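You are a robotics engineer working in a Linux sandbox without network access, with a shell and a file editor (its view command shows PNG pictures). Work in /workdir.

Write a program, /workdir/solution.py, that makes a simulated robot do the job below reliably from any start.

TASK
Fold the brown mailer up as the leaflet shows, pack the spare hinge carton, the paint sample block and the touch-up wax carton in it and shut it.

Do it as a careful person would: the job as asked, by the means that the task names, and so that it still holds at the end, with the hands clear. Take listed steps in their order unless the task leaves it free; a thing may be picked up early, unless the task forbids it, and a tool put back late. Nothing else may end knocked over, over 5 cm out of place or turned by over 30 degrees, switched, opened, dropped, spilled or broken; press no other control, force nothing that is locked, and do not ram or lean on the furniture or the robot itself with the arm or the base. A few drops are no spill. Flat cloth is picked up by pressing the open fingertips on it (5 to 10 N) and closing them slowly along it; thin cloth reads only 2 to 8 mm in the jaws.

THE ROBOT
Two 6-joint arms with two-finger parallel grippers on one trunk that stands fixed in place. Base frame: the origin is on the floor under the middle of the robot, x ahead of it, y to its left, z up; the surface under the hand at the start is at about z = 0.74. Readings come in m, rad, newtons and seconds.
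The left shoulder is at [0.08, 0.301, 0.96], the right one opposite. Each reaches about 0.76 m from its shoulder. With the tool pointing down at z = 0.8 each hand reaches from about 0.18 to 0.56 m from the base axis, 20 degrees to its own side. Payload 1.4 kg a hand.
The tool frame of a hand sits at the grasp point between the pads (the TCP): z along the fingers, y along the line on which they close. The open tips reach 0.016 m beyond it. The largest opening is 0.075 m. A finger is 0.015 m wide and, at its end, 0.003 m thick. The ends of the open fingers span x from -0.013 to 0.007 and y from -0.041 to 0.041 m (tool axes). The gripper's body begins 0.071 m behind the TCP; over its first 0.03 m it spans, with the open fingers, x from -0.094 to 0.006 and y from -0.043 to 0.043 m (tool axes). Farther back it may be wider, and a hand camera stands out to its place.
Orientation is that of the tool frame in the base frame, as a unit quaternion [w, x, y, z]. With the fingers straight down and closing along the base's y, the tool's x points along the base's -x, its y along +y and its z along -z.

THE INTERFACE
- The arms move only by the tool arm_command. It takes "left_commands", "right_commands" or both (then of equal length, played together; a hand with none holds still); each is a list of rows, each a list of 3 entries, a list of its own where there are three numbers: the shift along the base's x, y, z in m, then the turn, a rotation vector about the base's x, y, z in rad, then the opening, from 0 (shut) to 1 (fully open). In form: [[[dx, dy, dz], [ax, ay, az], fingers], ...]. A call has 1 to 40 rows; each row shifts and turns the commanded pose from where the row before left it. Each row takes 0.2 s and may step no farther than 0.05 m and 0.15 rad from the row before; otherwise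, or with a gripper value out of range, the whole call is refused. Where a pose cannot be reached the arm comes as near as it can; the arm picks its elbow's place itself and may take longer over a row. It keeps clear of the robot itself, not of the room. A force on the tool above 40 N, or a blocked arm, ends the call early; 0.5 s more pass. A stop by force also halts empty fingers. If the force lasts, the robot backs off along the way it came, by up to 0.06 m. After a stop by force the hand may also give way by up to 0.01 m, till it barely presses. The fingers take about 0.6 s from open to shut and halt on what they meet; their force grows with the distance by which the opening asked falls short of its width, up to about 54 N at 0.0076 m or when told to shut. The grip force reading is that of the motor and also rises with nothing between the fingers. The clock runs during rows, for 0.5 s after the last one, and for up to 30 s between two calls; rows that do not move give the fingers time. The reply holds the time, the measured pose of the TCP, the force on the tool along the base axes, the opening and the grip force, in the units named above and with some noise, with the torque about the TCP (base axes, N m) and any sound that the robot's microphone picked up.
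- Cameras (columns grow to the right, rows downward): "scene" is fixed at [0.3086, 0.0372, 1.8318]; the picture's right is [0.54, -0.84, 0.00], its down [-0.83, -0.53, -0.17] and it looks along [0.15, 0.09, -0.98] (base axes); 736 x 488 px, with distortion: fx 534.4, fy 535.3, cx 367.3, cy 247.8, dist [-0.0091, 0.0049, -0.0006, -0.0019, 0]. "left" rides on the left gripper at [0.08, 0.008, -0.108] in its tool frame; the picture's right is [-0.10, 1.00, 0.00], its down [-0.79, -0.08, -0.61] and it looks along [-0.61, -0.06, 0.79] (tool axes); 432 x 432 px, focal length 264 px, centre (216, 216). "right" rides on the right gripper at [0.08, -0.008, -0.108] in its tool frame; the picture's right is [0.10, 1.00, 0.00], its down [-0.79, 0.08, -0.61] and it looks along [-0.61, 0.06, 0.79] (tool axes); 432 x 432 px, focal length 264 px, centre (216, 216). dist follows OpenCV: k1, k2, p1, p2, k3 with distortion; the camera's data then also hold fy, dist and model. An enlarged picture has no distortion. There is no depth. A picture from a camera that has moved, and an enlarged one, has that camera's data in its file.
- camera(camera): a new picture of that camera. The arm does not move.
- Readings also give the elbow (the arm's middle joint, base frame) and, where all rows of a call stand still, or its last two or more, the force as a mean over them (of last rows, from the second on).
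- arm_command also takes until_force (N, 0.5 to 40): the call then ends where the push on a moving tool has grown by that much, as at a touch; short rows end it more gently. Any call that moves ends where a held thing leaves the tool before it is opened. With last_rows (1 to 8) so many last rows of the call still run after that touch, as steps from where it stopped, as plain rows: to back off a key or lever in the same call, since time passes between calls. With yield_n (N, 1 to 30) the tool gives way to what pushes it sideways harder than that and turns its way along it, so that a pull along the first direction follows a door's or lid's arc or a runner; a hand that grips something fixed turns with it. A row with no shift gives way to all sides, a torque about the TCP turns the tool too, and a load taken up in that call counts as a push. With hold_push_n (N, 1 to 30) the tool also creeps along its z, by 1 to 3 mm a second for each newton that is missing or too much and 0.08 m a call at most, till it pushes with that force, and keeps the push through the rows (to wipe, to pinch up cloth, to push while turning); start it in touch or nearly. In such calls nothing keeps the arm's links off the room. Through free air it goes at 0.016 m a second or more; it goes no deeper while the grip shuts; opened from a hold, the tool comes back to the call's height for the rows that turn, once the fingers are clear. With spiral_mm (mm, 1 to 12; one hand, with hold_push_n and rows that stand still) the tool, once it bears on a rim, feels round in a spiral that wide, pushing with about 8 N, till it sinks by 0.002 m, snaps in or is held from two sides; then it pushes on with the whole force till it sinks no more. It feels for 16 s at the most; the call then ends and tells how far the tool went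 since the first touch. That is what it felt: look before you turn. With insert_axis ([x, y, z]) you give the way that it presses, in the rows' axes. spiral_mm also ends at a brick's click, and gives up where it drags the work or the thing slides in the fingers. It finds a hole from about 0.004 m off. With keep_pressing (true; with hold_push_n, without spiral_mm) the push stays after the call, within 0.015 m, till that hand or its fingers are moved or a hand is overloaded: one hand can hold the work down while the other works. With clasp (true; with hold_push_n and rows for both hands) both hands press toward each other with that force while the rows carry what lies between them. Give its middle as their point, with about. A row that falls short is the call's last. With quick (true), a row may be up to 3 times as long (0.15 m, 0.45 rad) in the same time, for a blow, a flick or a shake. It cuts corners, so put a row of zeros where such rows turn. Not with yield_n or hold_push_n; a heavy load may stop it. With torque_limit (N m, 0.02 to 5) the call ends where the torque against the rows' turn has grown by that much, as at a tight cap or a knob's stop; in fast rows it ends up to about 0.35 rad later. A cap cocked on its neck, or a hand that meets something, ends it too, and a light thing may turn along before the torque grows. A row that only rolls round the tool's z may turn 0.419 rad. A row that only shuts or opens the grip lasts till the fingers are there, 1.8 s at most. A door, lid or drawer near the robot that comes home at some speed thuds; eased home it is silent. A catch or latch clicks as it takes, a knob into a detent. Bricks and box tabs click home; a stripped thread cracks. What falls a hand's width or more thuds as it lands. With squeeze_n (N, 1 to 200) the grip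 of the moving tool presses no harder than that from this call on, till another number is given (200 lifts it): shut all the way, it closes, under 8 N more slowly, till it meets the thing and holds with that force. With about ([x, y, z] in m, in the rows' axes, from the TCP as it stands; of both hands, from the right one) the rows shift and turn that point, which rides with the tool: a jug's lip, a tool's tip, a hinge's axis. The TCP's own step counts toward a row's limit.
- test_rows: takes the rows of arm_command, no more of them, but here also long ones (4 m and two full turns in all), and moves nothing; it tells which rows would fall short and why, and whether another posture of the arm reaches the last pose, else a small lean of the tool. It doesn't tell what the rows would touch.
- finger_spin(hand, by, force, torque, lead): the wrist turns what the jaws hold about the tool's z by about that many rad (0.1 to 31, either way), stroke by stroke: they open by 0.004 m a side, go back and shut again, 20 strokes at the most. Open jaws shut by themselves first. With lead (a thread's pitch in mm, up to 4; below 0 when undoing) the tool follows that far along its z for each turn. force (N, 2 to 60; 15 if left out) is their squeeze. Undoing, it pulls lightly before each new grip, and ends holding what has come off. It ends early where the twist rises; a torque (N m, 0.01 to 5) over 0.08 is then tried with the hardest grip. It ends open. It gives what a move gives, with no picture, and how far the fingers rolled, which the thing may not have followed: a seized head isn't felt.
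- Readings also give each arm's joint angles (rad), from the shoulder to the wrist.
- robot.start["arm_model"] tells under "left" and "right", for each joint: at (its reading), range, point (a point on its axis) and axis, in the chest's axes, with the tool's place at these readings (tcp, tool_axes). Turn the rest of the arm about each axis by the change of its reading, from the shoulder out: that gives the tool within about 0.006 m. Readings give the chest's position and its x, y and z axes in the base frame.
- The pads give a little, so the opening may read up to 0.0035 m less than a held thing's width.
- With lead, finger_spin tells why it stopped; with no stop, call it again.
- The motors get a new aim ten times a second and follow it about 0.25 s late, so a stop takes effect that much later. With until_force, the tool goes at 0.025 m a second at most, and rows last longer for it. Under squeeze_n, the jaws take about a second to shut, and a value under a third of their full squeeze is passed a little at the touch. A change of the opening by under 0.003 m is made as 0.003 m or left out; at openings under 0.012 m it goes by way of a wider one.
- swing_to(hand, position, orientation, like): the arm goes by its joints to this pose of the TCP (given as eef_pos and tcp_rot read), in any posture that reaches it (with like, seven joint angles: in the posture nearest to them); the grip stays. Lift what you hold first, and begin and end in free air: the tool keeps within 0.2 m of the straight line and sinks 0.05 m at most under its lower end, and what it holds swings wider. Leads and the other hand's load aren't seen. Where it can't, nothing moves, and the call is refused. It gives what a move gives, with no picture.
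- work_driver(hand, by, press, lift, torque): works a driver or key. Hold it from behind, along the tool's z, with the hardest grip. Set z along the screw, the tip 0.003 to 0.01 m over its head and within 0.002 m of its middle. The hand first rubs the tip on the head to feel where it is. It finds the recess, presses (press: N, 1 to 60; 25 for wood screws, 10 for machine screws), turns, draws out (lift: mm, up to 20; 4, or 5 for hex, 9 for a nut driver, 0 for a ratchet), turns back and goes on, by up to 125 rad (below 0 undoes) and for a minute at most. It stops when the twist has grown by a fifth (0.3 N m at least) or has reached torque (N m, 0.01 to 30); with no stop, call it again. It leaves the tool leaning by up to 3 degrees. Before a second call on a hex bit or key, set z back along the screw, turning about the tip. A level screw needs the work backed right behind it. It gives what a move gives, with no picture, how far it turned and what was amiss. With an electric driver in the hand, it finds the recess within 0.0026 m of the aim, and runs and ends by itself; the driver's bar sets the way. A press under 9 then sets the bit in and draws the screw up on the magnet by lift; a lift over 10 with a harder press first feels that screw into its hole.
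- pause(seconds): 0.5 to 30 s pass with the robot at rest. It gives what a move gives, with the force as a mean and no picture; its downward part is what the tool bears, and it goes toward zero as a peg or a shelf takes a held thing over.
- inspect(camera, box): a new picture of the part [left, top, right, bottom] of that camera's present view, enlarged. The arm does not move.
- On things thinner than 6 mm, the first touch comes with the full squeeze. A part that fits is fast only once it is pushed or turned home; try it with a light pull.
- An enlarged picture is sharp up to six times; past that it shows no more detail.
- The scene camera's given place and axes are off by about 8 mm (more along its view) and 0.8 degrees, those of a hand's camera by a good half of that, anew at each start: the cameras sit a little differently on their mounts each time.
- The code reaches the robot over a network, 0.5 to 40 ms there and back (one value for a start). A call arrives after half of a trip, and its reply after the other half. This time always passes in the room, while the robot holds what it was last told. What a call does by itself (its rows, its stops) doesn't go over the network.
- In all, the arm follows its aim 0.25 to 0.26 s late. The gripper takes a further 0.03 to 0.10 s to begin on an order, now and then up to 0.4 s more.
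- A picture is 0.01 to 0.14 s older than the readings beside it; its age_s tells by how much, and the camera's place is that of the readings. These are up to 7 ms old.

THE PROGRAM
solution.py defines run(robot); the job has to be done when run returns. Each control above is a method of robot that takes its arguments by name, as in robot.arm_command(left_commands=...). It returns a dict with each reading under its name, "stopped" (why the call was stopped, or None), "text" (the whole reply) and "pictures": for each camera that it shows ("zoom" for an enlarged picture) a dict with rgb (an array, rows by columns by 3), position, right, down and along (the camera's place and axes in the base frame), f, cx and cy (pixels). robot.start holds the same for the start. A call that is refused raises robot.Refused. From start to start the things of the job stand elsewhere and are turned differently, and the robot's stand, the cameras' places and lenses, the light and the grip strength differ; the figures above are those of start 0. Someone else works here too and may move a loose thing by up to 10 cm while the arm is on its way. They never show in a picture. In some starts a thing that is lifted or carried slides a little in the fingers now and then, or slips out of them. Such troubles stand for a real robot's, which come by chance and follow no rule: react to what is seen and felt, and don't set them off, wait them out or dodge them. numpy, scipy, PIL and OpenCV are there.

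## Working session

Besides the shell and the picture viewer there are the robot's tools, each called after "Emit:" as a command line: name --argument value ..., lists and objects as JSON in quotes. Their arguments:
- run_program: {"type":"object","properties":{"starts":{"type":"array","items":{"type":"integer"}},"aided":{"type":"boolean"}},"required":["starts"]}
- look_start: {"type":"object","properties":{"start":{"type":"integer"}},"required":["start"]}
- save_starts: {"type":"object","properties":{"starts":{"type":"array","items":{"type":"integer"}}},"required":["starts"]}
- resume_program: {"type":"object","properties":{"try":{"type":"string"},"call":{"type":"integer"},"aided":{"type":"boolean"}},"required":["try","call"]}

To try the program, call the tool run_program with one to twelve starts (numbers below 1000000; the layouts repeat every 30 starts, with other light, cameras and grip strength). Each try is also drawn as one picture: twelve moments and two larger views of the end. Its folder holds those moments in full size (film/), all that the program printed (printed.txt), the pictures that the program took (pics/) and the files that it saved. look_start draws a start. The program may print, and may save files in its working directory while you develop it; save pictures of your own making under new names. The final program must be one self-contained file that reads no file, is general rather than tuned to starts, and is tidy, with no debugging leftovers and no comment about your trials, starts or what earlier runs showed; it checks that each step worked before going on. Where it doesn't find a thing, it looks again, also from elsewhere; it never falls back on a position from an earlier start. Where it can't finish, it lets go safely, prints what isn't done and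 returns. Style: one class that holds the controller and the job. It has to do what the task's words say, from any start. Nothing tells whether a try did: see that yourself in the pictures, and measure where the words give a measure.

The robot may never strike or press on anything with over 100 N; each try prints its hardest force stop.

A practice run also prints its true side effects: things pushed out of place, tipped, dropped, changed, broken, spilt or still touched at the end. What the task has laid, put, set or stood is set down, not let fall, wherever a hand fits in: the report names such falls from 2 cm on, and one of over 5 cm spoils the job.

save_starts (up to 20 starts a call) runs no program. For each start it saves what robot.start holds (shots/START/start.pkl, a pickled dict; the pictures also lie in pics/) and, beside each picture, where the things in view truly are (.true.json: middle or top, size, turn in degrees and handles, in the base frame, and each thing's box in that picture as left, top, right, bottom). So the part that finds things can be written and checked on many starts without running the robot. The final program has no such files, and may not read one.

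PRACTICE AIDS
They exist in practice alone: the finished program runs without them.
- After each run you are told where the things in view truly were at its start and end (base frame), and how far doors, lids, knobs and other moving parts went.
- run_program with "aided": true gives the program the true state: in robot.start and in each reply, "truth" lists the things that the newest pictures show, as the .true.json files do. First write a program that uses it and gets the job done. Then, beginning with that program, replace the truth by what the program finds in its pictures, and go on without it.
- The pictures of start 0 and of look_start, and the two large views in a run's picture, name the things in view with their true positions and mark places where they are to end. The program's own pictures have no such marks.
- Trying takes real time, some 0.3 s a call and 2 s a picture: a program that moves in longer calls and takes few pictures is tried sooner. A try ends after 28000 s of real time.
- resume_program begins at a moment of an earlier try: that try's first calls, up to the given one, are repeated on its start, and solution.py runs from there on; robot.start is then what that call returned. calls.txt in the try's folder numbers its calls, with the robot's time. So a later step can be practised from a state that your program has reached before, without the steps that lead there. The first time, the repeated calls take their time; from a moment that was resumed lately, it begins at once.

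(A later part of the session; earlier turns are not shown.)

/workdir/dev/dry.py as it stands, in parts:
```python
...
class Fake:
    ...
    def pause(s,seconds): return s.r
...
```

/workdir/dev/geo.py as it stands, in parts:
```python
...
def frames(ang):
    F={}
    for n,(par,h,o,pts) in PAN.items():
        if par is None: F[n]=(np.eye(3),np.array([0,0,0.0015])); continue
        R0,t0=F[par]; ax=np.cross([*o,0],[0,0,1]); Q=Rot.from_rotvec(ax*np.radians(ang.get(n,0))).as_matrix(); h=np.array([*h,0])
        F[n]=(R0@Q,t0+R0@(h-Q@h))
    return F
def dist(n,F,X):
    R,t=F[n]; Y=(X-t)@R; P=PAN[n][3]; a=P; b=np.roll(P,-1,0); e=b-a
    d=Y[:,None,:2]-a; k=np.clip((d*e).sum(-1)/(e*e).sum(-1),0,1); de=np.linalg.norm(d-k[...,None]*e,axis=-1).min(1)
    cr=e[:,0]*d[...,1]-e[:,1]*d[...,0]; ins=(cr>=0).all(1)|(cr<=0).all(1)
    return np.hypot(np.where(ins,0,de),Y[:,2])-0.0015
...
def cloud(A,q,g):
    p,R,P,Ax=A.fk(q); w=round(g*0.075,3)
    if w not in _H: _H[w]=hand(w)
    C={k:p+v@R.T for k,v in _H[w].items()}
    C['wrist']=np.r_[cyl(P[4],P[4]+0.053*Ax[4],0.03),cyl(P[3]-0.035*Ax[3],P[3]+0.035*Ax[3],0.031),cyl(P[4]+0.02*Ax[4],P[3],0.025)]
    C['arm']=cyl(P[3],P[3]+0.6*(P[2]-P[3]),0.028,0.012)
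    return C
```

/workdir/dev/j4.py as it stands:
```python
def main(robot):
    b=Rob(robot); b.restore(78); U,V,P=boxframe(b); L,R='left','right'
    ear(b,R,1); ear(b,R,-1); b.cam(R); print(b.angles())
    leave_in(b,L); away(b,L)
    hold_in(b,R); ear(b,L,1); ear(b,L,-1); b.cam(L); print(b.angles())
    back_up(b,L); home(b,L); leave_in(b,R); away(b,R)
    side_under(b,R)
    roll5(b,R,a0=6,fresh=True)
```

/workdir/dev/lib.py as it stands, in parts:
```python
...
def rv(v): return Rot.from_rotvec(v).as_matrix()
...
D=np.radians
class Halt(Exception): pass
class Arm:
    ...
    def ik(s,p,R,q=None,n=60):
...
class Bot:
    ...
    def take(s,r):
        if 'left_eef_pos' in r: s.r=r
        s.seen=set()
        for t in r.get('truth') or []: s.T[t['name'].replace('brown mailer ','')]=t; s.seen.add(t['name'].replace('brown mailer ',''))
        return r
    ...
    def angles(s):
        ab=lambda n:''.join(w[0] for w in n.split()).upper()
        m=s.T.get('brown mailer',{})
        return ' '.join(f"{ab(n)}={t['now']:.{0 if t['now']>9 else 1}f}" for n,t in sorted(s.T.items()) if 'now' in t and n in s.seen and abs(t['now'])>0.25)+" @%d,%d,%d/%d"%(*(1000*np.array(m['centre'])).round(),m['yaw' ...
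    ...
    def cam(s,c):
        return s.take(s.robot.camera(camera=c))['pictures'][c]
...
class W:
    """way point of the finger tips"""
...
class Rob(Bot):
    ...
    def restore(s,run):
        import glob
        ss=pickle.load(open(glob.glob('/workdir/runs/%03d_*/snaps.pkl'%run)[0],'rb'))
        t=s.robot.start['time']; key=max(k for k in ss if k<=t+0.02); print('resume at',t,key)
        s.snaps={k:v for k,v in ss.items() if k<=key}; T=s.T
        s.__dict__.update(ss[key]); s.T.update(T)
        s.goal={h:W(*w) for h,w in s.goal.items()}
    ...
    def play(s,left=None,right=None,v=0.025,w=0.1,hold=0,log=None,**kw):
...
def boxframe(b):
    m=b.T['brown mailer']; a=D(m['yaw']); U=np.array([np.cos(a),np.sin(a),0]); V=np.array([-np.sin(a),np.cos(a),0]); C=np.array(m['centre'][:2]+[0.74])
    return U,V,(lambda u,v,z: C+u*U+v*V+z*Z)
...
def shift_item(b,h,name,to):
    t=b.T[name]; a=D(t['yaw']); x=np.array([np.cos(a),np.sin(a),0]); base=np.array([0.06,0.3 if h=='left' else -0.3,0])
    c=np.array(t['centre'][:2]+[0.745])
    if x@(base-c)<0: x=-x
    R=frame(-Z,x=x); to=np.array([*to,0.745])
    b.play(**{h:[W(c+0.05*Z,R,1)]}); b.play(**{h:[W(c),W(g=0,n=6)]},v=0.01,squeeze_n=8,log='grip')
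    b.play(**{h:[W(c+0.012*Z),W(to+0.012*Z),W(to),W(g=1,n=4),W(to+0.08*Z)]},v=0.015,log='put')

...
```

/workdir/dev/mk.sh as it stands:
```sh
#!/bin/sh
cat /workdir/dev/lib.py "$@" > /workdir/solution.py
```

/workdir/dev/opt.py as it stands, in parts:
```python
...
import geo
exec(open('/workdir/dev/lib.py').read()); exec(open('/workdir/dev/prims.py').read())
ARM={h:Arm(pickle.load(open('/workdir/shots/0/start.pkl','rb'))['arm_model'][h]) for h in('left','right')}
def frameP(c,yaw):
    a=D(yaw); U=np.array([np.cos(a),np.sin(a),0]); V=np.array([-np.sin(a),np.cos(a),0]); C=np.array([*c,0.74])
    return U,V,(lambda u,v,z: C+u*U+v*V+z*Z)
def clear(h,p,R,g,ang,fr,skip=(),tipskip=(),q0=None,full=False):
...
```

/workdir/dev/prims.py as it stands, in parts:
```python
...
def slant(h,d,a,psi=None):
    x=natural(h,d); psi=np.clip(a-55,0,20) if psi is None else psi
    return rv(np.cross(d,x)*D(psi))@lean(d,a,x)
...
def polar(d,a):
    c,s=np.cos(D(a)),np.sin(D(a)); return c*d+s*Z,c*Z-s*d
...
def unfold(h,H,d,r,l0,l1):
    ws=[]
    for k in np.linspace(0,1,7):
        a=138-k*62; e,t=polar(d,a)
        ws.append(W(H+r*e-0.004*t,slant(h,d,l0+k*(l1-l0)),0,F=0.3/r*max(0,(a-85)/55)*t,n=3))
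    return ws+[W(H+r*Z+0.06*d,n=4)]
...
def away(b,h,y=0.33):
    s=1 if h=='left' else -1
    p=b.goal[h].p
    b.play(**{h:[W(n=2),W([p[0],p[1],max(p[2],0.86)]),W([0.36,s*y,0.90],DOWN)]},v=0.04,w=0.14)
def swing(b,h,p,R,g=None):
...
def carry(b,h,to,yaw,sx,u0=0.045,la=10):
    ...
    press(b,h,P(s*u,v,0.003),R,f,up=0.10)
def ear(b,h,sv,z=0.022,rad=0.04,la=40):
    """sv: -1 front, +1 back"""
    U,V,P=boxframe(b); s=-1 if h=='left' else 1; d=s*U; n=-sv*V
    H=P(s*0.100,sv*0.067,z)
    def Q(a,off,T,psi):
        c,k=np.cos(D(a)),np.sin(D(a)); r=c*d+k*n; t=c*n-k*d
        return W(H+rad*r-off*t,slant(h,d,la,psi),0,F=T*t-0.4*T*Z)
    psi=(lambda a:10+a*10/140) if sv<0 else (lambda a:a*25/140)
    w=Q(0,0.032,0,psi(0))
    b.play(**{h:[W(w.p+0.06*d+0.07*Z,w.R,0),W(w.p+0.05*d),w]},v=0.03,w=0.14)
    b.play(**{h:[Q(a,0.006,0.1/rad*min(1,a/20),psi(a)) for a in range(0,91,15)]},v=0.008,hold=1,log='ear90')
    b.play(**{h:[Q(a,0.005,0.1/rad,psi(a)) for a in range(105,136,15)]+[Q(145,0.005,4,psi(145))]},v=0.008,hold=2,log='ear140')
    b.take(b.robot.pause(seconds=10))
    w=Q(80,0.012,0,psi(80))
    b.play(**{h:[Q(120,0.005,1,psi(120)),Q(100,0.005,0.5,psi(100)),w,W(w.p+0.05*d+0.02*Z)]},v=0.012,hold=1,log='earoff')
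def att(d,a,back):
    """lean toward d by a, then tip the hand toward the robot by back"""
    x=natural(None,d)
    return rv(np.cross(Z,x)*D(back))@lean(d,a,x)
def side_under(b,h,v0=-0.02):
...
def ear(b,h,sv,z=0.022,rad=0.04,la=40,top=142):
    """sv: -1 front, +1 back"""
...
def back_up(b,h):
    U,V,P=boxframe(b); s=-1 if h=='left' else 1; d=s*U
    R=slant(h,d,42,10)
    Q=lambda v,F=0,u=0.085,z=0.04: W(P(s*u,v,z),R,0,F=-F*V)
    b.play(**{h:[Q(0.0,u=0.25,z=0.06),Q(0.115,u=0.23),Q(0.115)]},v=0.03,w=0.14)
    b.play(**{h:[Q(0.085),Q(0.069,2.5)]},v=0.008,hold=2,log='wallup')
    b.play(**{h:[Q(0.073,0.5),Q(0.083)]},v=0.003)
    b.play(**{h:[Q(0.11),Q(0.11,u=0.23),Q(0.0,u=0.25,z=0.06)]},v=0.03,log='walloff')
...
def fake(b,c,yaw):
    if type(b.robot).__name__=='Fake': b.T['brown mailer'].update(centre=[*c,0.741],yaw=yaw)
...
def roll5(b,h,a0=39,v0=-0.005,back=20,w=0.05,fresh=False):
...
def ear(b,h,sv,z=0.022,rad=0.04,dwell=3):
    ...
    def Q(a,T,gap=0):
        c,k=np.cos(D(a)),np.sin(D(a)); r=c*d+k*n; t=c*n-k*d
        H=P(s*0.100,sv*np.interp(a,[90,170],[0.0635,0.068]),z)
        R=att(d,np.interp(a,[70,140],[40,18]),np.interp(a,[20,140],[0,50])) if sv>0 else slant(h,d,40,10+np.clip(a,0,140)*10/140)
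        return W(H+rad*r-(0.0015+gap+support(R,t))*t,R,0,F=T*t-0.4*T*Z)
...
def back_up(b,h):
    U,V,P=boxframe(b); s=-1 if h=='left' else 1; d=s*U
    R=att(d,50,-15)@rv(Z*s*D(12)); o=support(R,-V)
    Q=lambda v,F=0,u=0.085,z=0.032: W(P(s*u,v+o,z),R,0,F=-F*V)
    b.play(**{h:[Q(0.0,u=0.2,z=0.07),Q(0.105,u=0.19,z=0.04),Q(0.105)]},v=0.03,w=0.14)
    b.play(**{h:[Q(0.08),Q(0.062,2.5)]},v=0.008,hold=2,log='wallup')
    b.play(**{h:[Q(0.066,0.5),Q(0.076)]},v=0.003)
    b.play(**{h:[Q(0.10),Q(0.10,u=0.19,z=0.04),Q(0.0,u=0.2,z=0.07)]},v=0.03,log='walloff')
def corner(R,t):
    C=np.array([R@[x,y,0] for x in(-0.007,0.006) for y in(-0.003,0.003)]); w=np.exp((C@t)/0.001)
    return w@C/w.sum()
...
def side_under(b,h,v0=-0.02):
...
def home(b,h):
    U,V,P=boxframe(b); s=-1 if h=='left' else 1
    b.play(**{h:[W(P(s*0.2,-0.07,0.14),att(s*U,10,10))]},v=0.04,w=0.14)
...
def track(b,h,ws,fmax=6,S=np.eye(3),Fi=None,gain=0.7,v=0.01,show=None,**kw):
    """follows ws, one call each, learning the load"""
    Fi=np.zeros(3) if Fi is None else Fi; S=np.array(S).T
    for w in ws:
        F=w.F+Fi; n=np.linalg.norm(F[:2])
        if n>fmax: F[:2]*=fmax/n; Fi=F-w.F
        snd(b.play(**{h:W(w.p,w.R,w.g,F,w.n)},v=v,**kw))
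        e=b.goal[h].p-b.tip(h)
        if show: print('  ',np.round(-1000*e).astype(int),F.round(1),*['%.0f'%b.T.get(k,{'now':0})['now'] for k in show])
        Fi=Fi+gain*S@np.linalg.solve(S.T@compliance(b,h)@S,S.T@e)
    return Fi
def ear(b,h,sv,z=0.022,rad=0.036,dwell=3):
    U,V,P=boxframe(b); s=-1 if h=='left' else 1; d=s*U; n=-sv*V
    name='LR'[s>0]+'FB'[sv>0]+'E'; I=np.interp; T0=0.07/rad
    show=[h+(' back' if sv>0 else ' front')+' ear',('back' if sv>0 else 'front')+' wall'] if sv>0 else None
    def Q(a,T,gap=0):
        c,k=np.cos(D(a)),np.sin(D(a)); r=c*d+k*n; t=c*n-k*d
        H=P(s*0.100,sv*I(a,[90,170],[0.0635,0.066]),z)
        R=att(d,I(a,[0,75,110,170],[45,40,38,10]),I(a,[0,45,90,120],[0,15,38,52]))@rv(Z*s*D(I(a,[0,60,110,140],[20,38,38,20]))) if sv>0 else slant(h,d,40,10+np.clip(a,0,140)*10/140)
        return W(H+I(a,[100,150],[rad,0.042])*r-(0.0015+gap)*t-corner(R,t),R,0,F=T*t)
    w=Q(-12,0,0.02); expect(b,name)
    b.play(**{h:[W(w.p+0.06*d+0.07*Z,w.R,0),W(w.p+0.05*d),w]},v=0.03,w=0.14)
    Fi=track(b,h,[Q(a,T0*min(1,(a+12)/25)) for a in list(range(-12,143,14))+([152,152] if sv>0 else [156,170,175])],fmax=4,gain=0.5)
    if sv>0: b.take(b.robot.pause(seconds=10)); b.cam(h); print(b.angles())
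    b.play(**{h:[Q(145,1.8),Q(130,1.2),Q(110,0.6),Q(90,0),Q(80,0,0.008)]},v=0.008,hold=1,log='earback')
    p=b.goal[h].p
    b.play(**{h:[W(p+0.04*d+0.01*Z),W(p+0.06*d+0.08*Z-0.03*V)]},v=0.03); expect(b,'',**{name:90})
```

Emit:
resume_program --try "078_start16" --call 64 --aided true

```text
start 16: the program ran to its end; ended at 224 s after 34 calls; force stops 1, the hardest at 43 N; side effects: spares is still touched; spares right front ear is still touched; picture: runs/080_start16/film.png
truly, at the start (base frame, m): brown mailer middle [0.429, -0.071, 0.741], turned 0.0 degrees; spare hinge carton middle [0.408, 0.501, 0.75], turned -63.0 degrees; brown mailer inside top [0.429, -0.067, 0.743], turned 0.0 degrees; paint sample block middle [0.252, 0.528, 0.748], turned -93.0 degrees; touch-up wax carton middle [0.399, -0.301, 0.749], turned 15.0 degrees; brown mailer left wall top middle [0.257, -0.071, 0.741], turned to 0.0 degrees (shut 90.0, open 0.0); brown mailer left outer wall middle [0.293, -0.071, 0.741], turned to 0.0 degrees (shut 90.0, open 0.0); brown mailer left inner wall middle [0.222, -0.071, 0.741], turned to 0.0 degrees (shut 90.0, open 0.0); brown mailer left back ear middle [0.301, 0.021, 0.741], turned to 0.0 degrees (shut 90.0, open 0.0); brown mailer left front ear middle [0.302, -0.164, 0.741], turned to -0.0 degrees (shut 90.0, open 0.0); brown mailer back wall middle [0.429, 0.023, 0.741], turned to -0.0 degrees (shut 90.0, open 0.0); brown mailer left lid wing middle [0.312, 0.116, 0.741], turned to 0.0 degrees (shut 90.0, open 0.0); brown mailer front wall middle [0.429, -0.165, 0.741], turned to 0.0 degrees (shut 90.0, open 0.0); brown mailer lid middle [0.429, 0.115, 0.741], turned to -0.0 degrees (shut 90.0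, open 0.0); brown mailer right outer wall middle [0.565, -0.071, 0.741], turned to 0.0 degrees (shut 90.0, open 0.0); brown mailer right back ear middle [0.556, 0.022, 0.741], turned to 0.0 degrees (shut 90.0, open 0.0)
truly, at the end (base frame, m): brown mailer middle [0.423, 0.0, 0.741], turned -85.0 degrees; spare hinge carton middle [0.408, 0.501, 0.75], turned -63.0 degrees; brown mailer inside top [0.427, 0.001, 0.743], turned -85.0 degrees; paint sample block middle [0.252, 0.528, 0.748], turned -93.0 degrees; touch-up wax carton middle [0.326, -0.439, 0.749], turned 10.0 degrees; brown mailer right front ear middle [0.381, -0.129, 0.772], turned to 17.6 degrees (shut 90.0, open 0.0); brown mailer front wall middle [0.363, -0.004, 0.774], turned to 92.4 degrees (shut 90.0, open 0.0); brown mailer right outer wall middle [0.434, -0.135, 0.742], turned to 0.0 degrees (shut 90.0, open 0.0); brown mailer right wall top middle [0.437, -0.171, 0.742], turned to 1.3 degrees (shut 90.0, open 0.0); brown mailer back wall middle [0.49, 0.006, 0.774], turned to 80.1 degrees (shut 90.0, open 0.0); brown mailer left outer wall middle [0.412, 0.136, 0.742], turned to 0.7 degrees (shut 90.0, open 0.0); brown mailer left front ear middle [0.347, 0.122, 0.773], turned to -12.6 degrees (shut 90.0, open 0.0); brown mailer right inner wall middle [0.44, -0.206, 0.742], turned to 0.0 degrees (shut 90.0, open 0.0); brown mailer left back ear middle [0.486, 0.133, 0.771], turned to -12.5 degrees (shut 90.0, open 0.0); brown mailer right back ear middle [0.471, -0.092, 0.777], turned to 97.5 degrees (shut 90.0, open 0.0); brown mailer left wall top middle [0.41, 0.172, 0.742], turned to -0.0 degrees (shut 90.0, open 0.0)
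truly, parts that move: brown mailer left wall top turns from 90 (shut) to 0 (open) degrees: 0 at the start, 0 to 0 on the way, -0 at the end; brown mailer left outer wall turns from 90 (shut) to 0 (open) degrees: 0 at the start, 0 to 1.7 on the way, 0.7 at the end; brown mailer left inner wall turns from 90 (shut) to 0 (open) degrees: 0 at the start, 0 to 0 on the way, 0 at the end; brown mailer left back ear turns from 90 (shut) to 0 (open) degrees: 0 at the start, -12.6 to 0 on the way, -12.5 at the end; brown mailer left front ear turns from 90 (shut) to 0 (open) degrees: -0 at the start, -12.6 to -0 on the way, -12.6 at the end; brown mailer back wall turns from 90 (shut) to 0 (open) degrees: -0 at the start, -0 to 83.6 on the way, 80.1 at the end; brown mailer left lid wing turns from 90 (shut) to 0 (open) degrees: 0 at the start, 0 to 0 on the way, -0 at the end; brown mailer front wall turns from 90 (shut) to 0 (open) degrees: 0 at the start, 0 to 115.4 on the way, 92.4 at the end
resume at 179.2 179.2
BW=80 FW=88 LBE=-12.5 LFE=-12.6 LOW=0.4 RBE=164 RFE=-12.7 @410,-6,741/-92
earback[208.1] r: e[1 0 0] F[-2  1 -1] BW=80 FW=88 LBE=-12.5 LFE=-12.6 LOW=0.4 RBE=98 RFE=-12.7 @410,-6,741/-92
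NOTE {'right hand out of reach, approached as far as the arm can': "row 2 (row 2: the arm would meet the robot's body; short by 0.011 m and 0.035 rad)", 'stops so far': '1, the hardest at 43 N', 'stopped in row 2 (right hand)': 'the force on the tool passed its limit at 43 N (the readings are from after the stop); the commanded pose is now the measured one'}
STOP stopped in row 2 (right hand): the force on the tool passed its limit at 43 N (the readings are from after the stop); the commanded pose is now the measured one
halted
```

```bash
cd /workdir; cat > /tmp/o3.py <<'EOF'
exec(open('/workdir/dev/opt.py').read())
fr=frameP((0.405,0),-90); U,V,P=fr; d=U; n=V; h='right'
for a in(-12,15,45,75,110,140,168):
    c,k=np.cos(D(a)),np.sin(D(a)); r=c*d+k*n; t=c*n-k*d
    H=P(0.1,-0.0625,0.018); out=[]
    for la in(0,15,30,45):
        for back in(-20,-10,0,10,20,30):
            for tw in(-90,-60,-30,0,30,60,90):
                R=att(d,la,back)@rv(Z*D(tw))
                p=H+0.04*r-0.0015*t-corner(R,t)
                A=dict(FW=88,BW=86,L=9,RBE=92,RFE=a)
                cl,w,q=clear(h,p,R,0,A,fr,skip=('RFE','FW') if a>140 else ('RFE',))
                if cl>0.006:
                    # clearance of everything farther than 20 mm from the tip
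                    X=np.concatenate([v for k_,v in geo.cloud(ARM[h],q,0).items() if k_ in('fing','plate','body','cam')]); X=X[np.linalg.norm(X-p,axis=1)>0.025]
                    Y=(X-P(0,0,0))@np.stack([U,V,Z],1); F=geo.frames(A)
                    out.append((round(min(geo.dist('RFE',F,Y).min(),geo.dist('FW',F,Y).min())*1000),round(cl*1000),la,back,tw))
    out.sort(reverse=True); print(a,out[:10])
EOF
time python3 /tmp/o3.py
```

```text
-12 [(6, 15, 0, 30, -90), (4, 17, 45, -20, -30), (4, 17, 30, -10, 0), (4, 17, 15, 30, -90), (4, 17, 15, -10, 0), (4, 16, 45, -10, 0), (3, 16, 45, 0, 30), (3, 16, 45, 0, 0), (2, 18, 30, 30, -90), (2, 18, 0, -10, 0)]
15 [(7, 11, 45, 30, -90), (7, 10, 30, 30, 90), (7, 10, 15, 30, 90), (6, 10, 30, 30, -90), (4, 10, 45, 20, -90), (3, 11, 45, 20, 60), (3, 10, 45, -10, 30), (3, 10, 15, 30, -90), (3, 10, 15, 20, 90), (3, 9, 30, 20, 90)]
45 [(12, 6, 30, 30, 90), (10, 10, 45, 30, 60), (10, 10, 30, 30, 60), (10, 9, 45, 20, 60), (9, 7, 30, 20, 90), (9, 6, 45, 10, 60), (8, 9, 30, 20, 60), (8, 9, 15, 30, 90), (7, 12, 15, 30, 60), (6, 8, 30, 10, 90)]
75 [(15, 7, 45, 30, 60), (14, 10, 45, 30, 30), (13, 10, 45, 20, 30), (12, 9, 45, 10, 30), (12, 7, 30, 30, 90), (12, 7, 30, 20, 90), (11, 8, 45, 0, 30), (11, 8, 30, 10, 90), (10, 10, 30, 30, 60), (10, 8, 30, 0, 90)]
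110 [(13, 7, 45, 0, 30), (13, 7, 30, -20, 60), (12, 9, 45, 10, 30), (12, 8, 30, -10, 60), (12, 6, 45, 30, 60), (11, 10, 45, 20, 30), (10, 11, 45, 30, 30), (10, 8, 30, 0, 60), (10, 8, 30, -10, 90), (9, 9, 30, 10, 60)]
140 [(11, 7, 30, -20, 60), (9, 7, 30, -20, 90), (8, 8, 30, -10, 60), (6, 8, 30, -10, 90), (5, 9, 30, 0, 60), (5, 8, 45, 20, 30), (3, 9, 30, 0, 90), (3, 7, 30, 10, 60), (2, 11, 15, 0, 60), (2, 11, 15, -10, 90)]
168 [(5, 7, 30, -20, 60), (3, 11, 45, -20, -90), (3, 10, 30, -20, 90), (1, 11, 15, -10, 60), (1, 8, 30, -10, 60), (0, 15, 0, 30, 0), (0, 14, 0, -10, -90), (0, 9, 45, -10, -90), (0, 9, 30, -10, 90), (0, 9, 15, 0, 0)]
real	0m11.010s
user	0m11.042s
sys	0m0.072s
```

```bash
cd /workdir
python3 - <<'EOF'
s=open('/workdir/dev/prims.py').read()
i=s.rindex("def ear(")
t=s[i:]
t=t.replace("if sv>0 else slant(h,d,40,10+np.clip(a,0,140)*10/140)","if sv>0 else att(d,I(a,[0,75,110,150],[35,40,40,30]),I(a,[0,45,110,160],[28,25,0,-20]))@rv(Z*s*D(I(a,[0,45,90,150],[72,65,42,58])))")
t=t.replace("[152,152] if sv>0","[146] if sv>0")
t=t.replace("    b.play(**{h:[W(w.p+0.06*d+0.07*Z,w.R,0),W(w.p+0.05*d),w]},v=0.03,w=0.14)","    b.play(**{h:[W(w.p+0.06*d+0.08*Z,w.R,0),W(w.p+0.05*d+0.01*Z),w]},v=0.03,w=0.14)")
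s=s[:i]+t
s=s.replace("        if n>fmax: F[:2]*=fmax/n; Fi=F-w.F\n","        F[:2]*=min(1,fmax/max(n,1e-6)); F[2]=w.F[2]+np.clip(Fi[2],-4,5); Fi=F-w.F\n")
s=s.replace("        if show: print('  '","        if np.linalg.norm(S.T@e)>0.02: print('blocked',e,b.angles()); raise Halt()\n        if show: print('  '")
open('/workdir/dev/prims.py','w').write(s)
EOF
sh dev/mk.sh dev/prims.py dev/j4.py; python3 dev/dry.py 16 179.2 2>&1 | cut -c1-250 | grep -v "roll5\|under\|pinch\|up l\|down l"
```

```text
48
lines;
IK~ track:666 r.tip/FW=4@2 r.fing/FW=5@2 of 2
IK~ track:666 r.tip/FW=0@1 r.fing/FW=1@1 of 1
IK~ earback r.tip/FW=7@1 of 13
IK~ hold r.body/RFE=5@8 of 11
IK~ track:666 l.wrist/LLW=7@2 of 2
IK~ track:666 l.wrist/LLW=0@2 of 2
IK~ track:666 l.wrist/LLW=0@1 l.tip/FW=4@2 l.fing/FW=5@2 of 2
IK~ track:666 l.tip/FW=0@1 l.fing/FW=1@1 l.wrist/LLW=0@1 of 1
IK~ earback l.tip/FW=7@1 l.wrist/LLW=0@1 of 13
IK~ track:666 l.fing/BW=6@2 l.fing/LBE=6@2 of 2
IK~ track:666 l.tip/BW=0@1 l.fing/BW=0@1 l.fing/LBE=0@1 l.fing/LLW=6@1 l.body/LLW=6@1 of 1
IK~ track:666 l.tip/BW=0@1 l.tip/LBE=5@1 l.fing/BW=0@1 l.fing/L=7@1 l.fing/LBE=0@1 l.fing/LLW=0@1 l.body/LLW=2@1 of 1
IK~ track:666 l.tip/BW=0@1 l.tip/LBE=4@1 l.fing/BW=0@1 l.fing/LBE=0@1 l.fing/LLW=0@1 l.plate/BW=5@1 l.plate/LBE=5@1 l.body/LLW=0@1 of 1
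IK~ track:666 l.tip/BW=0@1 l.tip/LBE=3@1 l.fing/BW=0@1 l.fing/LBE=0@1 l.fing/LLW=0@1 l.plate/BW=3@1 l.plate/LBE=3@1 l.body/LLW=0@1 of 1
IK~ back_up:637 l.tip/BW=0@1 l.tip/LBE=5@1 l.fing/BW=0@1 l.fing/LBE=0@1 l.fing/LLW=0@1 l.plate/BW=6@1 l.plate/LBE=6@1 l.body/LLW=0@1 l.fing/L=7@2 of 7
IK~ leave_in:468 r.body/RFE=5@1 of 10
IK~ hold l.body/LFE=5@8 of 11
```

```bash
cd /workdir; sed -i 's/I(a,\[0,75,110,150\],\[35,40,40,30\]),I(a,\[0,45,110,160\],\[28,25,0,-20\])/I(a,[0,75,110,150],[35,40,40,36]),I(a,[0,45,110,160],[28,25,2,-10])/' dev/prims.py; sh dev/mk.sh dev/prims.py dev/j4.py; python3 dev/dry.py 16 179.2 2>&1 | cut -c1-250 | grep "wrist\|halt\|IKt\|lines"
```

```text
lines;
IK~ track:666 l.wrist/LLW=5@2 of 2
IK~ track:666 l.fing/FW=0@2 l.wrist/LLW=0@2 l.tip/FW=3@2 of 2
IK~ track:666 l.tip/FW=0@1 l.fing/FW=0@1 l.wrist/LLW=0@1 of 1
IK~ earback l.tip/FW=6@1 l.fing/FW=2@1 l.wrist/LLW=2@1 of 11
```

Emit:
resume_program --try "078_start16" --call 64 --aided true

```text
start 16: the program ran to its end; ended at 345 s after 103 calls; force stops 0; side effects: spares is still touched; spares right side is still touched; spares right inner is still touched; spares flap is still touched; picture: runs/081_start16/film.png
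truly, at the start (base frame, m): brown mailer middle [0.429, -0.071, 0.741], turned 0.0 degrees; spare hinge carton middle [0.408, 0.501, 0.75], turned -63.0 degrees; brown mailer inside top [0.429, -0.067, 0.743], turned 0.0 degrees; paint sample block middle [0.252, 0.528, 0.748], turned -93.0 degrees; touch-up wax carton middle [0.399, -0.301, 0.749], turned 15.0 degrees; brown mailer left wall top middle [0.257, -0.071, 0.741], turned to 0.0 degrees (shut 90.0, open 0.0); brown mailer left outer wall middle [0.293, -0.071, 0.741], turned to 0.0 degrees (shut 90.0, open 0.0); brown mailer left inner wall middle [0.222, -0.071, 0.741], turned to 0.0 degrees (shut 90.0, open 0.0); brown mailer left back ear middle [0.301, 0.021, 0.741], turned to 0.0 degrees (shut 90.0, open 0.0); brown mailer left front ear middle [0.302, -0.164, 0.741], turned to -0.0 degrees (shut 90.0, open 0.0); brown mailer back wall middle [0.429, 0.023, 0.741], turned to -0.0 degrees (shut 90.0, open 0.0); brown mailer left lid wing middle [0.312, 0.116, 0.741], turned to 0.0 degrees (shut 90.0, open 0.0); brown mailer front wall middle [0.429, -0.165, 0.741], turned to 0.0 degrees (shut 90.0, open 0.0); brown mailer lid middle [0.429, 0.115, 0.741], turned to -0.0 degrees (shut 90.0, open 0.0); brown mailer right outer wall middle [0.565, -0.071, 0.741], turned to 0.0 degrees (shut 90.0, open 0.0); brown mailer right back ear middle [0.556, 0.022, 0.741], turned to 0.0 degrees (shut 90.0, open 0.0)
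truly, at the end (base frame, m): brown mailer middle [0.408, 0.002, 0.741], turned -87.0 degrees; spare hinge carton middle [0.408, 0.501, 0.75], turned -63.0 degrees; brown mailer inside top [0.412, 0.002, 0.743], turned -87.0 degrees; paint sample block middle [0.252, 0.528, 0.748], turned -93.0 degrees; brown mailer right inner wall middle [0.412, -0.079, 0.782], turned to 86.0 degrees (shut 90.0, open 0.0); brown mailer right front ear middle [0.378, -0.1, 0.774], turned to 89.5 degrees (shut 90.0, open 0.0); brown mailer right outer wall middle [0.414, -0.102, 0.774], turned to 89.5 degrees (shut 90.0, open 0.0); brown mailer right wall top middle [0.413, -0.099, 0.808], turned to 62.7 degrees (shut 90.0, open 0.0); brown mailer right back ear middle [0.453, -0.095, 0.777], turned to 91.2 degrees (shut 90.0, open 0.0); brown mailer left front ear middle [0.367, 0.099, 0.774], turned to 90.3 degrees (shut 90.0, open 0.0); brown mailer front wall middle [0.345, -0.002, 0.774], turned to 87.3 degrees (shut 90.0, open 0.0); brown mailer left back ear middle [0.442, 0.107, 0.777], turned to 82.3 degrees (shut 90.0, open 0.0); brown mailer back wall middle [0.475, 0.005, 0.774], turned to 80.7 degrees (shut 90.0, open 0.0); brown mailer left outer wall middle [0.4, 0.137, 0.742], turned to 0.4 degrees (shut 90.0, open 0.0); brown mailer left wall top middle [0.398, 0.173, 0.742], turned to -0.0 degrees (shut 90.0, open 0.0); brown mailer lid middle [0.483, 0.006, 0.866], turned to 6.3 degrees (shut 90.0, open 0.0)
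truly, parts that move: brown mailer left wall top turns from 90 (shut) to 0 (open) degrees: 0 at the start, 0 to 0 on the way, -0 at the end; brown mailer left outer wall turns from 90 (shut) to 0 (open) degrees: 0 at the start, 0 to 0.4 on the way, 0.4 at the end; brown mailer left inner wall turns from 90 (shut) to 0 (open) degrees: 0 at the start, 0 to 0 on the way, 0 at the end; brown mailer left back ear turns from 90 (shut) to 0 (open) degrees: 0 at the start, -12.6 to 140.7 on the way, 82.3 at the end; brown mailer left front ear turns from 90 (shut) to 0 (open) degrees: -0 at the start, -12.6 to 170.6 on the way, 90.3 at the end; brown mailer back wall turns from 90 (shut) to 0 (open) degrees: -0 at the start, -0 to 83.6 on the way, 80.7 at the end; brown mailer left lid wing turns from 90 (shut) to 0 (open) degrees: 0 at the start, 0 to 0 on the way, -0 at the end; brown mailer front wall turns from 90 (shut) to 0 (open) degrees: 0 at the start, 0 to 92.2 on the way, 87.3 at the end
resume at 179.2 179.2
BW=80 FW=88 LBE=-12.5 LFE=-12.6 LOW=0.4 RBE=155 RFE=-12.7 @409,-6,741/-92
earback[207.1] r: e[ 1  0 -3] F[0 0 0] BW=80 FW=88 LBE=-12.5 LFE=-12.6 LOW=0.4 RBE=93 RFE=-12.7 @409,-6,741/-92
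earback[226.5] r: e[-4  2 -2] F[ 2  1 -2] BW=80 FW=76 LBE=-12.5 LFE=-12.6 LOW=0.4 RBE=93 RFE=85 @410,-6,741/-92
BW=80 FW=76 LBE=-12.5 LFE=-12.6 LOW=0.4 L=8.9 RFE=85 @410,-6,741/-92
hold[238.8] r: e[-7  1  4] F[-4 -2 21] BW=79 FW=76 LFE=-12.6 LOW=0.4 L=8.9 RBE=93 RFE=85 @411,-5,741/-92
BW=73 FW=76 LBE=140 LFE=-12.5 LOW=0.4 RBE=93 RFE=85 @411,-5,741/-92
earback[266.7] l: e[ 0  0 -4] F[-1  0  1] BW=73 FW=76 LBE=82 LFE=-12.5 LOW=0.4 RBE=93 RFE=85 @411,-5,741/-92
earback[286.7] l: e[-6  0 -2] F[ 2 -1 -2] BW=73 FW=76 LBE=82 LFE=90 LOW=0.4 RBE=93 RFE=85 @411,-5,741/-92
BW=73 FW=76 LFE=90 LOW=0.4 L=8.8 RBE=93 RFE=85 @411,-5,741/-92
wallup BW=83 FW=76 LBE=82 LFE=90 LOW=0.4 RBE=93 RFE=85 @409,-5,741/-91
walloff[299.1] l: e[-4 -2 -3] F[ 3  0 -2] BW=80 FW=76 LBE=82 LOW=0.4 RBE=93 RFE=85 @409,-5,741/-91
pinch[315.0] l: e[1 2 1] F[-1  1  4] w2.9 BW=79 FW=85 LBE=82 LFE=90 L=7.5 RBE=92 RFE=85 @402,-1,741/-87
up[316.9] l: e[ 1  1 -2] F[ 0  0 -2] w2.7 BW=79 FW=72 LBE=82 LFE=90 L=7.5 RBE=92 RFE=85 @411,-5,756/-87 t13
under[321.8] r: e[ -7  -1 -10] F[ 2 -3 -3] BW=79 FW=72 LBE=82 LFE=90 RBE=92 RFE=85 ROW=0.7 @410,-1,757/-87 t13
down[323.8] l: e[1 4 0] F[-4  4  4] w3.6 BW=79 FW=92 LBE=82 LFE=90 RBE=92 RFE=85 RIW=3.0 ROW=5.7 RWT=3.4 @408,0,741/-87
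open[326.1] l: e[ 3 -2 -3] F[ 0  0 -2] BW=79 FW=89 LBE=82 LFE=90 L=7.5 RBE=92 RFE=85 RIW=3.0 ROW=4.8 RWT=3.4 @408,0,742/-87
hold[332.4] l: e[-9  3 -2] F[-4  3 22] BW=79 FW=89 LBE=82 LFE=90 LOW=0.4 L=7.6 RFE=85 RIW=3.0 ROW=5.7 RWT=3.3 @408,2,741/-87
wall60 [335.6] O=55.6 T=8.3 I=7.4 FW=87.7 BW=79.3 FE=85.8 BE=92.5 t 0 [ 4 -2 -1] w50.0 [-2  5  2]
wall90 [337.7] O=82.9 T=7.2 I=6.4 FW=87.3 BW=79.3 FE=88.8 BE=92.5 t 0 [ 3 -2  0] w50.0 [-4  4 -4]
over [340.2] O=90.3 T=56.8 I=13.3 FW=87.3 BW=79.5 FE=89.9 BE=93.7 t 0 [3 0 2] w50.2 [-10   5  -2]
down [343.3] O=90.4 T=66.8 I=58.2 FW=87.3 BW=80.4 FE=90.0 BE=94.7 t 0 [-3 -3  5] w39.8 [-5 11  0]
down2 [345.4] O=89.5 T=62.7 I=86.0 FW=87.3 BW=80.7 FE=89.5 BE=91.2 t 0 [-2 -2  3] w36.7 [-8 11 -5]
```

```bash
cd /workdir
cat > /tmp/o4.py <<'EOF'
exec(open('/workdir/dev/opt.py').read())
fr=frameP((0.405,0),-90); U,V,P=fr; d=-U; h='left'
out=[]
for u in(-0.02,-0.035,-0.05,-0.065):
  for v in(-0.03,-0.015,0,0.015):
    for la in(0,8,16):
        for back in(8,16,24,32):
            for tw in(-30,0,30,60,90):
                R=att(d,la,back)@rv(Z*D(tw))
                p=P(u,v,0.003)
                cl,w,q=clear(h,p,R,0,dict(FW=90,BW=91,L=10,RBE=92,RFE=92,LBE=95,LFE=95),fr,tipskip=('B',),skip=('B',),full=False) if False else (0,0,0)
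                A=ARM[h]; q,e=A.ik(p-TIP*R[:,2],R)
                if e>0.002: continue
                C=geo.cloud(A,q,0); F=geo.frames(dict(FW=90,BW=91,L=10,RBE=92,RFE=92,LBE=95,LFE=95)); B=np.stack([U,V,Z],1)
                Y=(np.concatenate([C[k][::2] for k in('fing','plate','body','cam','motor','wrist')])-P(0,0,0))@B
                cl=min((geo.dist(n,F,Y).min(),n) for n in('FW','L','TF','LFE','LBE','LLW'))
                out.append((round(cl[0]*1000),cl[1],u,v,la,back,tw,round(Y[:,0].max()*1000)))
out.sort(reverse=True); print(*out[:25],sep='\n')
EOF
time python3 /tmp/o4.py
```

```text
(12, 'FW', -0.02, -0.015, 0, 16, 90, 113)
(12, 'FW', -0.035, -0.015, 0, 16, 90, 97)
(12, 'FW', -0.05, -0.015, 0, 16, 90, 81)
(12, 'FW', -0.065, -0.015, 0, 16, 90, 64)
(11, 'FW', -0.02, -0.015, 8, 16, 90, 84)
(11, 'FW', -0.02, -0.03, 16, 16, 90, 56)
(11, 'FW', -0.02, -0.03, 8, 16, 90, 85)
(11, 'FW', -0.02, -0.03, 0, 16, 90, 114)
(11, 'FW', -0.035, -0.015, 8, 16, 90, 68)
(11, 'FW', -0.035, -0.03, 16, 16, 90, 40)
(11, 'FW', -0.035, -0.03, 8, 16, 90, 69)
(11, 'FW', -0.035, -0.03, 0, 16, 90, 98)
(11, 'FW', -0.05, -0.015, 8, 16, 90, 52)
(11, 'FW', -0.05, -0.03, 16, 16, 90, 23)
(11, 'FW', -0.05, -0.03, 8, 16, 90, 53)
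(11, 'FW', -0.05, -0.03, 0, 16, 90, 82)
(11, 'FW', -0.065, -0.015, 8, 16, 90, 36)
(11, 'FW', -0.065, -0.03, 8, 16, 90, 37)
(11, 'FW', -0.065, -0.03, 0, 16, 90, 66)
(9, 'FW', -0.02, -0.015, 8, 24, 60, 77)
(9, 'FW', -0.02, -0.015, 0, 24, 90, 114)
(9, 'FW', -0.02, -0.015, 0, 24, 60, 106)
(9, 'FW', -0.035, -0.015, 8, 24, 60, 60)
(9, 'FW', -0.035, -0.015, 0, 24, 90, 98)
(9, 'FW', -0.035, -0.015, 0, 24, 60, 90)
real	0m4.363s
user	0m4.442s
sys	0m0.060s
```

```bash
cd /workdir; cat > /tmp/o4.py <<'EOF'
exec(open('/workdir/dev/opt.py').read())
fr=frameP((0.405,0),-90); U,V,P=fr; d=-U; h='left'
for Ld in(9,-10):
  out=[]
  for u in(-0.02,-0.035,-0.05):
   for v in(-0.02,-0.01,0,0.01,0.02):
    for la in(8,16):
        for back in(8,16,24,32):
            for tw in(0,30,60,90):
                R=att(d,la,back)@rv(Z*D(tw))
                p=P(u,v,0.003)
                A=ARM[h]; q,e=A.ik(p-TIP*R[:,2],R)
                if e>0.002: continue
                C=geo.cloud(A,q,0); F=geo.frames(dict(FW=90,BW=90,L=Ld,RBE=92,RFE=92,LBE=92,LFE=92)); B=np.stack([U,V,Z],1)
                Y=(np.concatenate([C[k] for k in('fing','plate','body','cam','motor','wrist')])-P(0,0,0))@B
                cl=min((geo.dist(n,F,Y).min(),n) for n in('FW','BW','L','TF','LFE','LBE','LLW'))
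                out.append((round(cl[0]*1000),cl[1],u,v,la,back,tw,round(Y[:,0].max()*1000)))
  out.sort(reverse=True); print(Ld,*[o for o in out if o[-1]<45][:9],sep='\n')
EOF
time python3 /tmp/o4.py
```

```text
9
(11, 'FW', -0.02, 0, 8, 32, 0, 32)
(9, 'LFE', -0.02, 0, 16, 32, 0, 3)
(7, 'LFE', -0.035, 0, 8, 32, 0, 16)
(6, 'FW', -0.035, -0.01, 16, 16, 90, 38)
(6, 'FW', -0.05, -0.01, 16, 16, 90, 22)
(4, 'TF', -0.02, -0.02, 8, 24, 0, 34)
(4, 'FW', -0.05, 0, 8, 24, 60, 43)
(3, 'TF', -0.035, 0, 16, 16, 90, 37)
(3, 'TF', -0.035, -0.02, 8, 24, 0, 18)
-10
(20, 'FW', -0.02, 0.01, 8, 32, 0, 31)
(15, 'LFE', -0.035, -0.02, 8, 16, 0, 17)
(15, 'L', -0.02, 0, 8, 24, 0, 33)
(15, 'FW', -0.02, -0.02, 8, 16, 0, 34)
(14, 'LFE', -0.05, -0.02, 8, 16, 0, 0)
(14, 'FW', -0.02, -0.01, 8, 24, 0, 33)
(14, 'FW', -0.035, 0.02, 16, 16, 90, 36)
(14, 'FW', -0.05, 0.02, 16, 16, 90, 19)
(12, 'LFE', -0.02, -0.02, 16, 16, 0, 5)
real	0m7.162s
user	0m7.294s
sys	0m0.056s
```

```bash
cd /workdir; cat > /tmp/o5.py <<'EOF'
exec(open('/workdir/dev/opt.py').read())
fr=frameP((0.428,-0.071),0); U,V,P=fr; h='right'; B=np.stack([U,V,Z],1)
for la in(65,55,45,40,35,30,25):
    r,t=polar(-V,143); R=slant(h,-V,la); p=P(-0.035,-0.0615,0.0015)+0.05*r-0.004*t
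    A=ARM[h]; q,e=A.ik(p-TIP*R[:,2],R); C=geo.cloud(A,q,0)
    for L in range(-80,30,1):
        F=geo.frames(dict(FW=143,BW=143,L=L)); dd=min((geo.dist(n,F,(X-P(0,0,0))@B).min(),n,k) for k,X in C.items() for n in('L','TF'))
        if dd[0]<0.001: print(la,L,dd[1:]); break
EOF
python3 /tmp/o5.py; grep -n "" runs/043_start16/calls.txt | sed -n 10,37p | cut -d: -f2 | cut -c1-30 | tr '\n' ';'; cut -c1-150 runs/042_start16/printed.txt
```

```text
65 -2 ('L', 'body')
55 -9 ('L', 'body')
45 -18 ('L', 'body')
40 -22 ('L', 'body')
35 -27 ('L', 'body')
30 -31 ('L', 'body')
25 -36 ('L', 'body')
10 26.6 s arm_command;11 28.5 s arm_command;12 31.3 s arm_command;13 35.4 s arm_command;14 37.5 s arm_command;15 43.3 s arm_command;16 46.0 s arm_command;17 47.1 s arm_command;18 49.1 s arm_command;19 50.4 s arm_command;20 53.1 s arm_command;21 54.8 s arm_command;22 56.0 s arm_command;23 57.5 s arm_command;24 60.0 s arm_command;25 62.5 s arm_command;26 65.5 s arm_command;27 67.0 s arm_command;28 68.7 s arm_command;29 73.2 s arm_command;30 74.8 s arm_command;31 77.5 s arm_command;32 80.2 s arm_command;33 84.0 s arm_command;34 85.9 s arm_command;35 87.6 s arm_command;36 89.1 s arm_command;37 99.7 s pause;resume at 67.0 67.0
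round[73.2] l: e[-6  1 -2] F[-3 -2  1] BW=8.1 FW=140 LFE=-7.2 L=12 RFE=-7.2 TF=1.1 @428,-71,741/0
sweep[77.5] l: e[-2  0 -2] F[ 2  2 -3] BW=20 FW=140 LFE=-7.7 L=21 RFE=-7.7 TF=1.1 @429,-71,741/0
sweep[80.2] l: e[-1  2  0] F[-2  3  2] BW=25 FW=140 LFE=-8.0 L=25 RFE=-8.0 TF=1.0 @429,-71,741/0
sweep[83.8] l: e[-1 -7 11] F[-2  4  2] BW=82 FW=140 LFE=-8.3 L=17 RFE=-8.3 TF=1.0 @429,-71,741/0
sweep[85.7] l: e[  5 -15  12] F[0 2 1] BW=110 FW=140 LFE=-8.5 L=17 TF=1.0 @428,-71,741/0
away[90.2] r: e[6 1 2] F[-3  3  1] BW=60 FW=84 LFE=-1.0 L=13 TF=1.0 @431,-130,741/8
sweep[92.3] l: e[ -6  -1 -13] F[-3  3  1] BW=60 FW=83 LFE=-1.0 L=14 TF=1.0 @432,-150,741/6
down[93.9] l: e[-12  13 -33] F[-2  2  1] BW=58 FW=83 LFE=-1.0 L=14 TF=1.0 @432,-151,741/6
away[107.9] l: e[-1  2 -5] F[ 3 -1 -2] BW=53 FW=83 LFE=-1.0 L=14 RFE=-1.0 TF=1.0 @432,-151,741/5
BW=53 FW=83 LFE=-1.0 L=14 RFE=-1.0 TF=1.0 @432,-151,741/5
```

```bash
cd /workdir; cat >> dev/prims.py <<'EOF'
def hold_in(b,h,u=-0.03,v=-0.012,f=15):
    U,V,P=boxframe(b); s=1 if h=='left' else -1
    R=att(-s*U,9,20); p=P(s*u,v,0.003)
    swing(b,h,p-0.036*V+0.1*Z,R,0)
    Fi=track(b,h,[W(p+0.025*Z-0.009*V),W(p+0.006*Z-0.002*V,n=3)],v=0.02,S=[U,V])
    b.play(**{h:[W(p,F=Fi-3*Z,n=2),W(F=Fi-f*Z,n=3)]},v=0.02,log='hold')
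def leave_in(b,h):
    U,V,P=boxframe(b); p=b.goal[h].p
    b.play(**{h:[W(n=3),W(p+0.025*Z-0.009*V),W(p-0.036*V+0.1*Z)]},v=0.02)
EOF
cat > dev/j5.py <<'EOF'
def main(robot):
    b=Rob(robot); b.restore(43); U,V,P=boxframe(b); L,F='left','right'; R=F; u0=-0.035
    HB=P(u0,0.0615,0.0015); HF=P(u0,-0.0615,0.0015)
    b.play(left=[W(F=-20*Z-6*V,n=3),W(F=-24*Z-7*V)],right=[W(F=-16*Z+5*V,n=3),W(R=slant(F,-V,30),F=-16*Z+5*V)],w=0.06,hold=15,log='lidback')
    b.play(left=W(F=-26*Z-8*V),right=W(R=slant(F,-V,55),F=-26*Z+8*V),w=0.06,hold=5,log='down')
    b.take(robot.pause(seconds=10)); print(b.angles())
    b.play(left=unfold(L,HB,V,0.05,45,60),right=unfold(F,HF,-V,0.05,55,60),hold=2,log='away')
    away(b,R); away(b,L,0.36)
    shift_item(b,R,'touch-up wax carton',(0.32,-0.45)); away(b,R)
    carry(b,R,(0.41,-0.02),-55,-1); fake(b,(0.41,-0.02),-55)
    p=b.goal[R].p; b.play(right=W(p+[-0.02,-0.07,0.02]))
    carry(b,R,(0.405,0),-88,1); fake(b,(0.405,0),-90)
    away(b,R,0.28); b.cam('scene')
    hold_in(b,L); ear(b,R,1); ear(b,R,-1); b.cam(R); print(b.angles())
    leave_in(b,L); away(b,L)
    hold_in(b,R); ear(b,L,1); ear(b,L,-1); b.cam(L); print(b.angles())
    back_up(b,L); home(b,L); leave_in(b,R); away(b,R)
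    side_under(b,R)
    roll5(b,R,a0=6,fresh=True)
EOF
sh dev/mk.sh dev/prims.py dev/j5.py; python3 dev/dry.py 16 89.1 2>&1 | cut -c1-250 | grep "l\.r\|halt\|IKt\|lines\|Err"
```

```text
lines;
```

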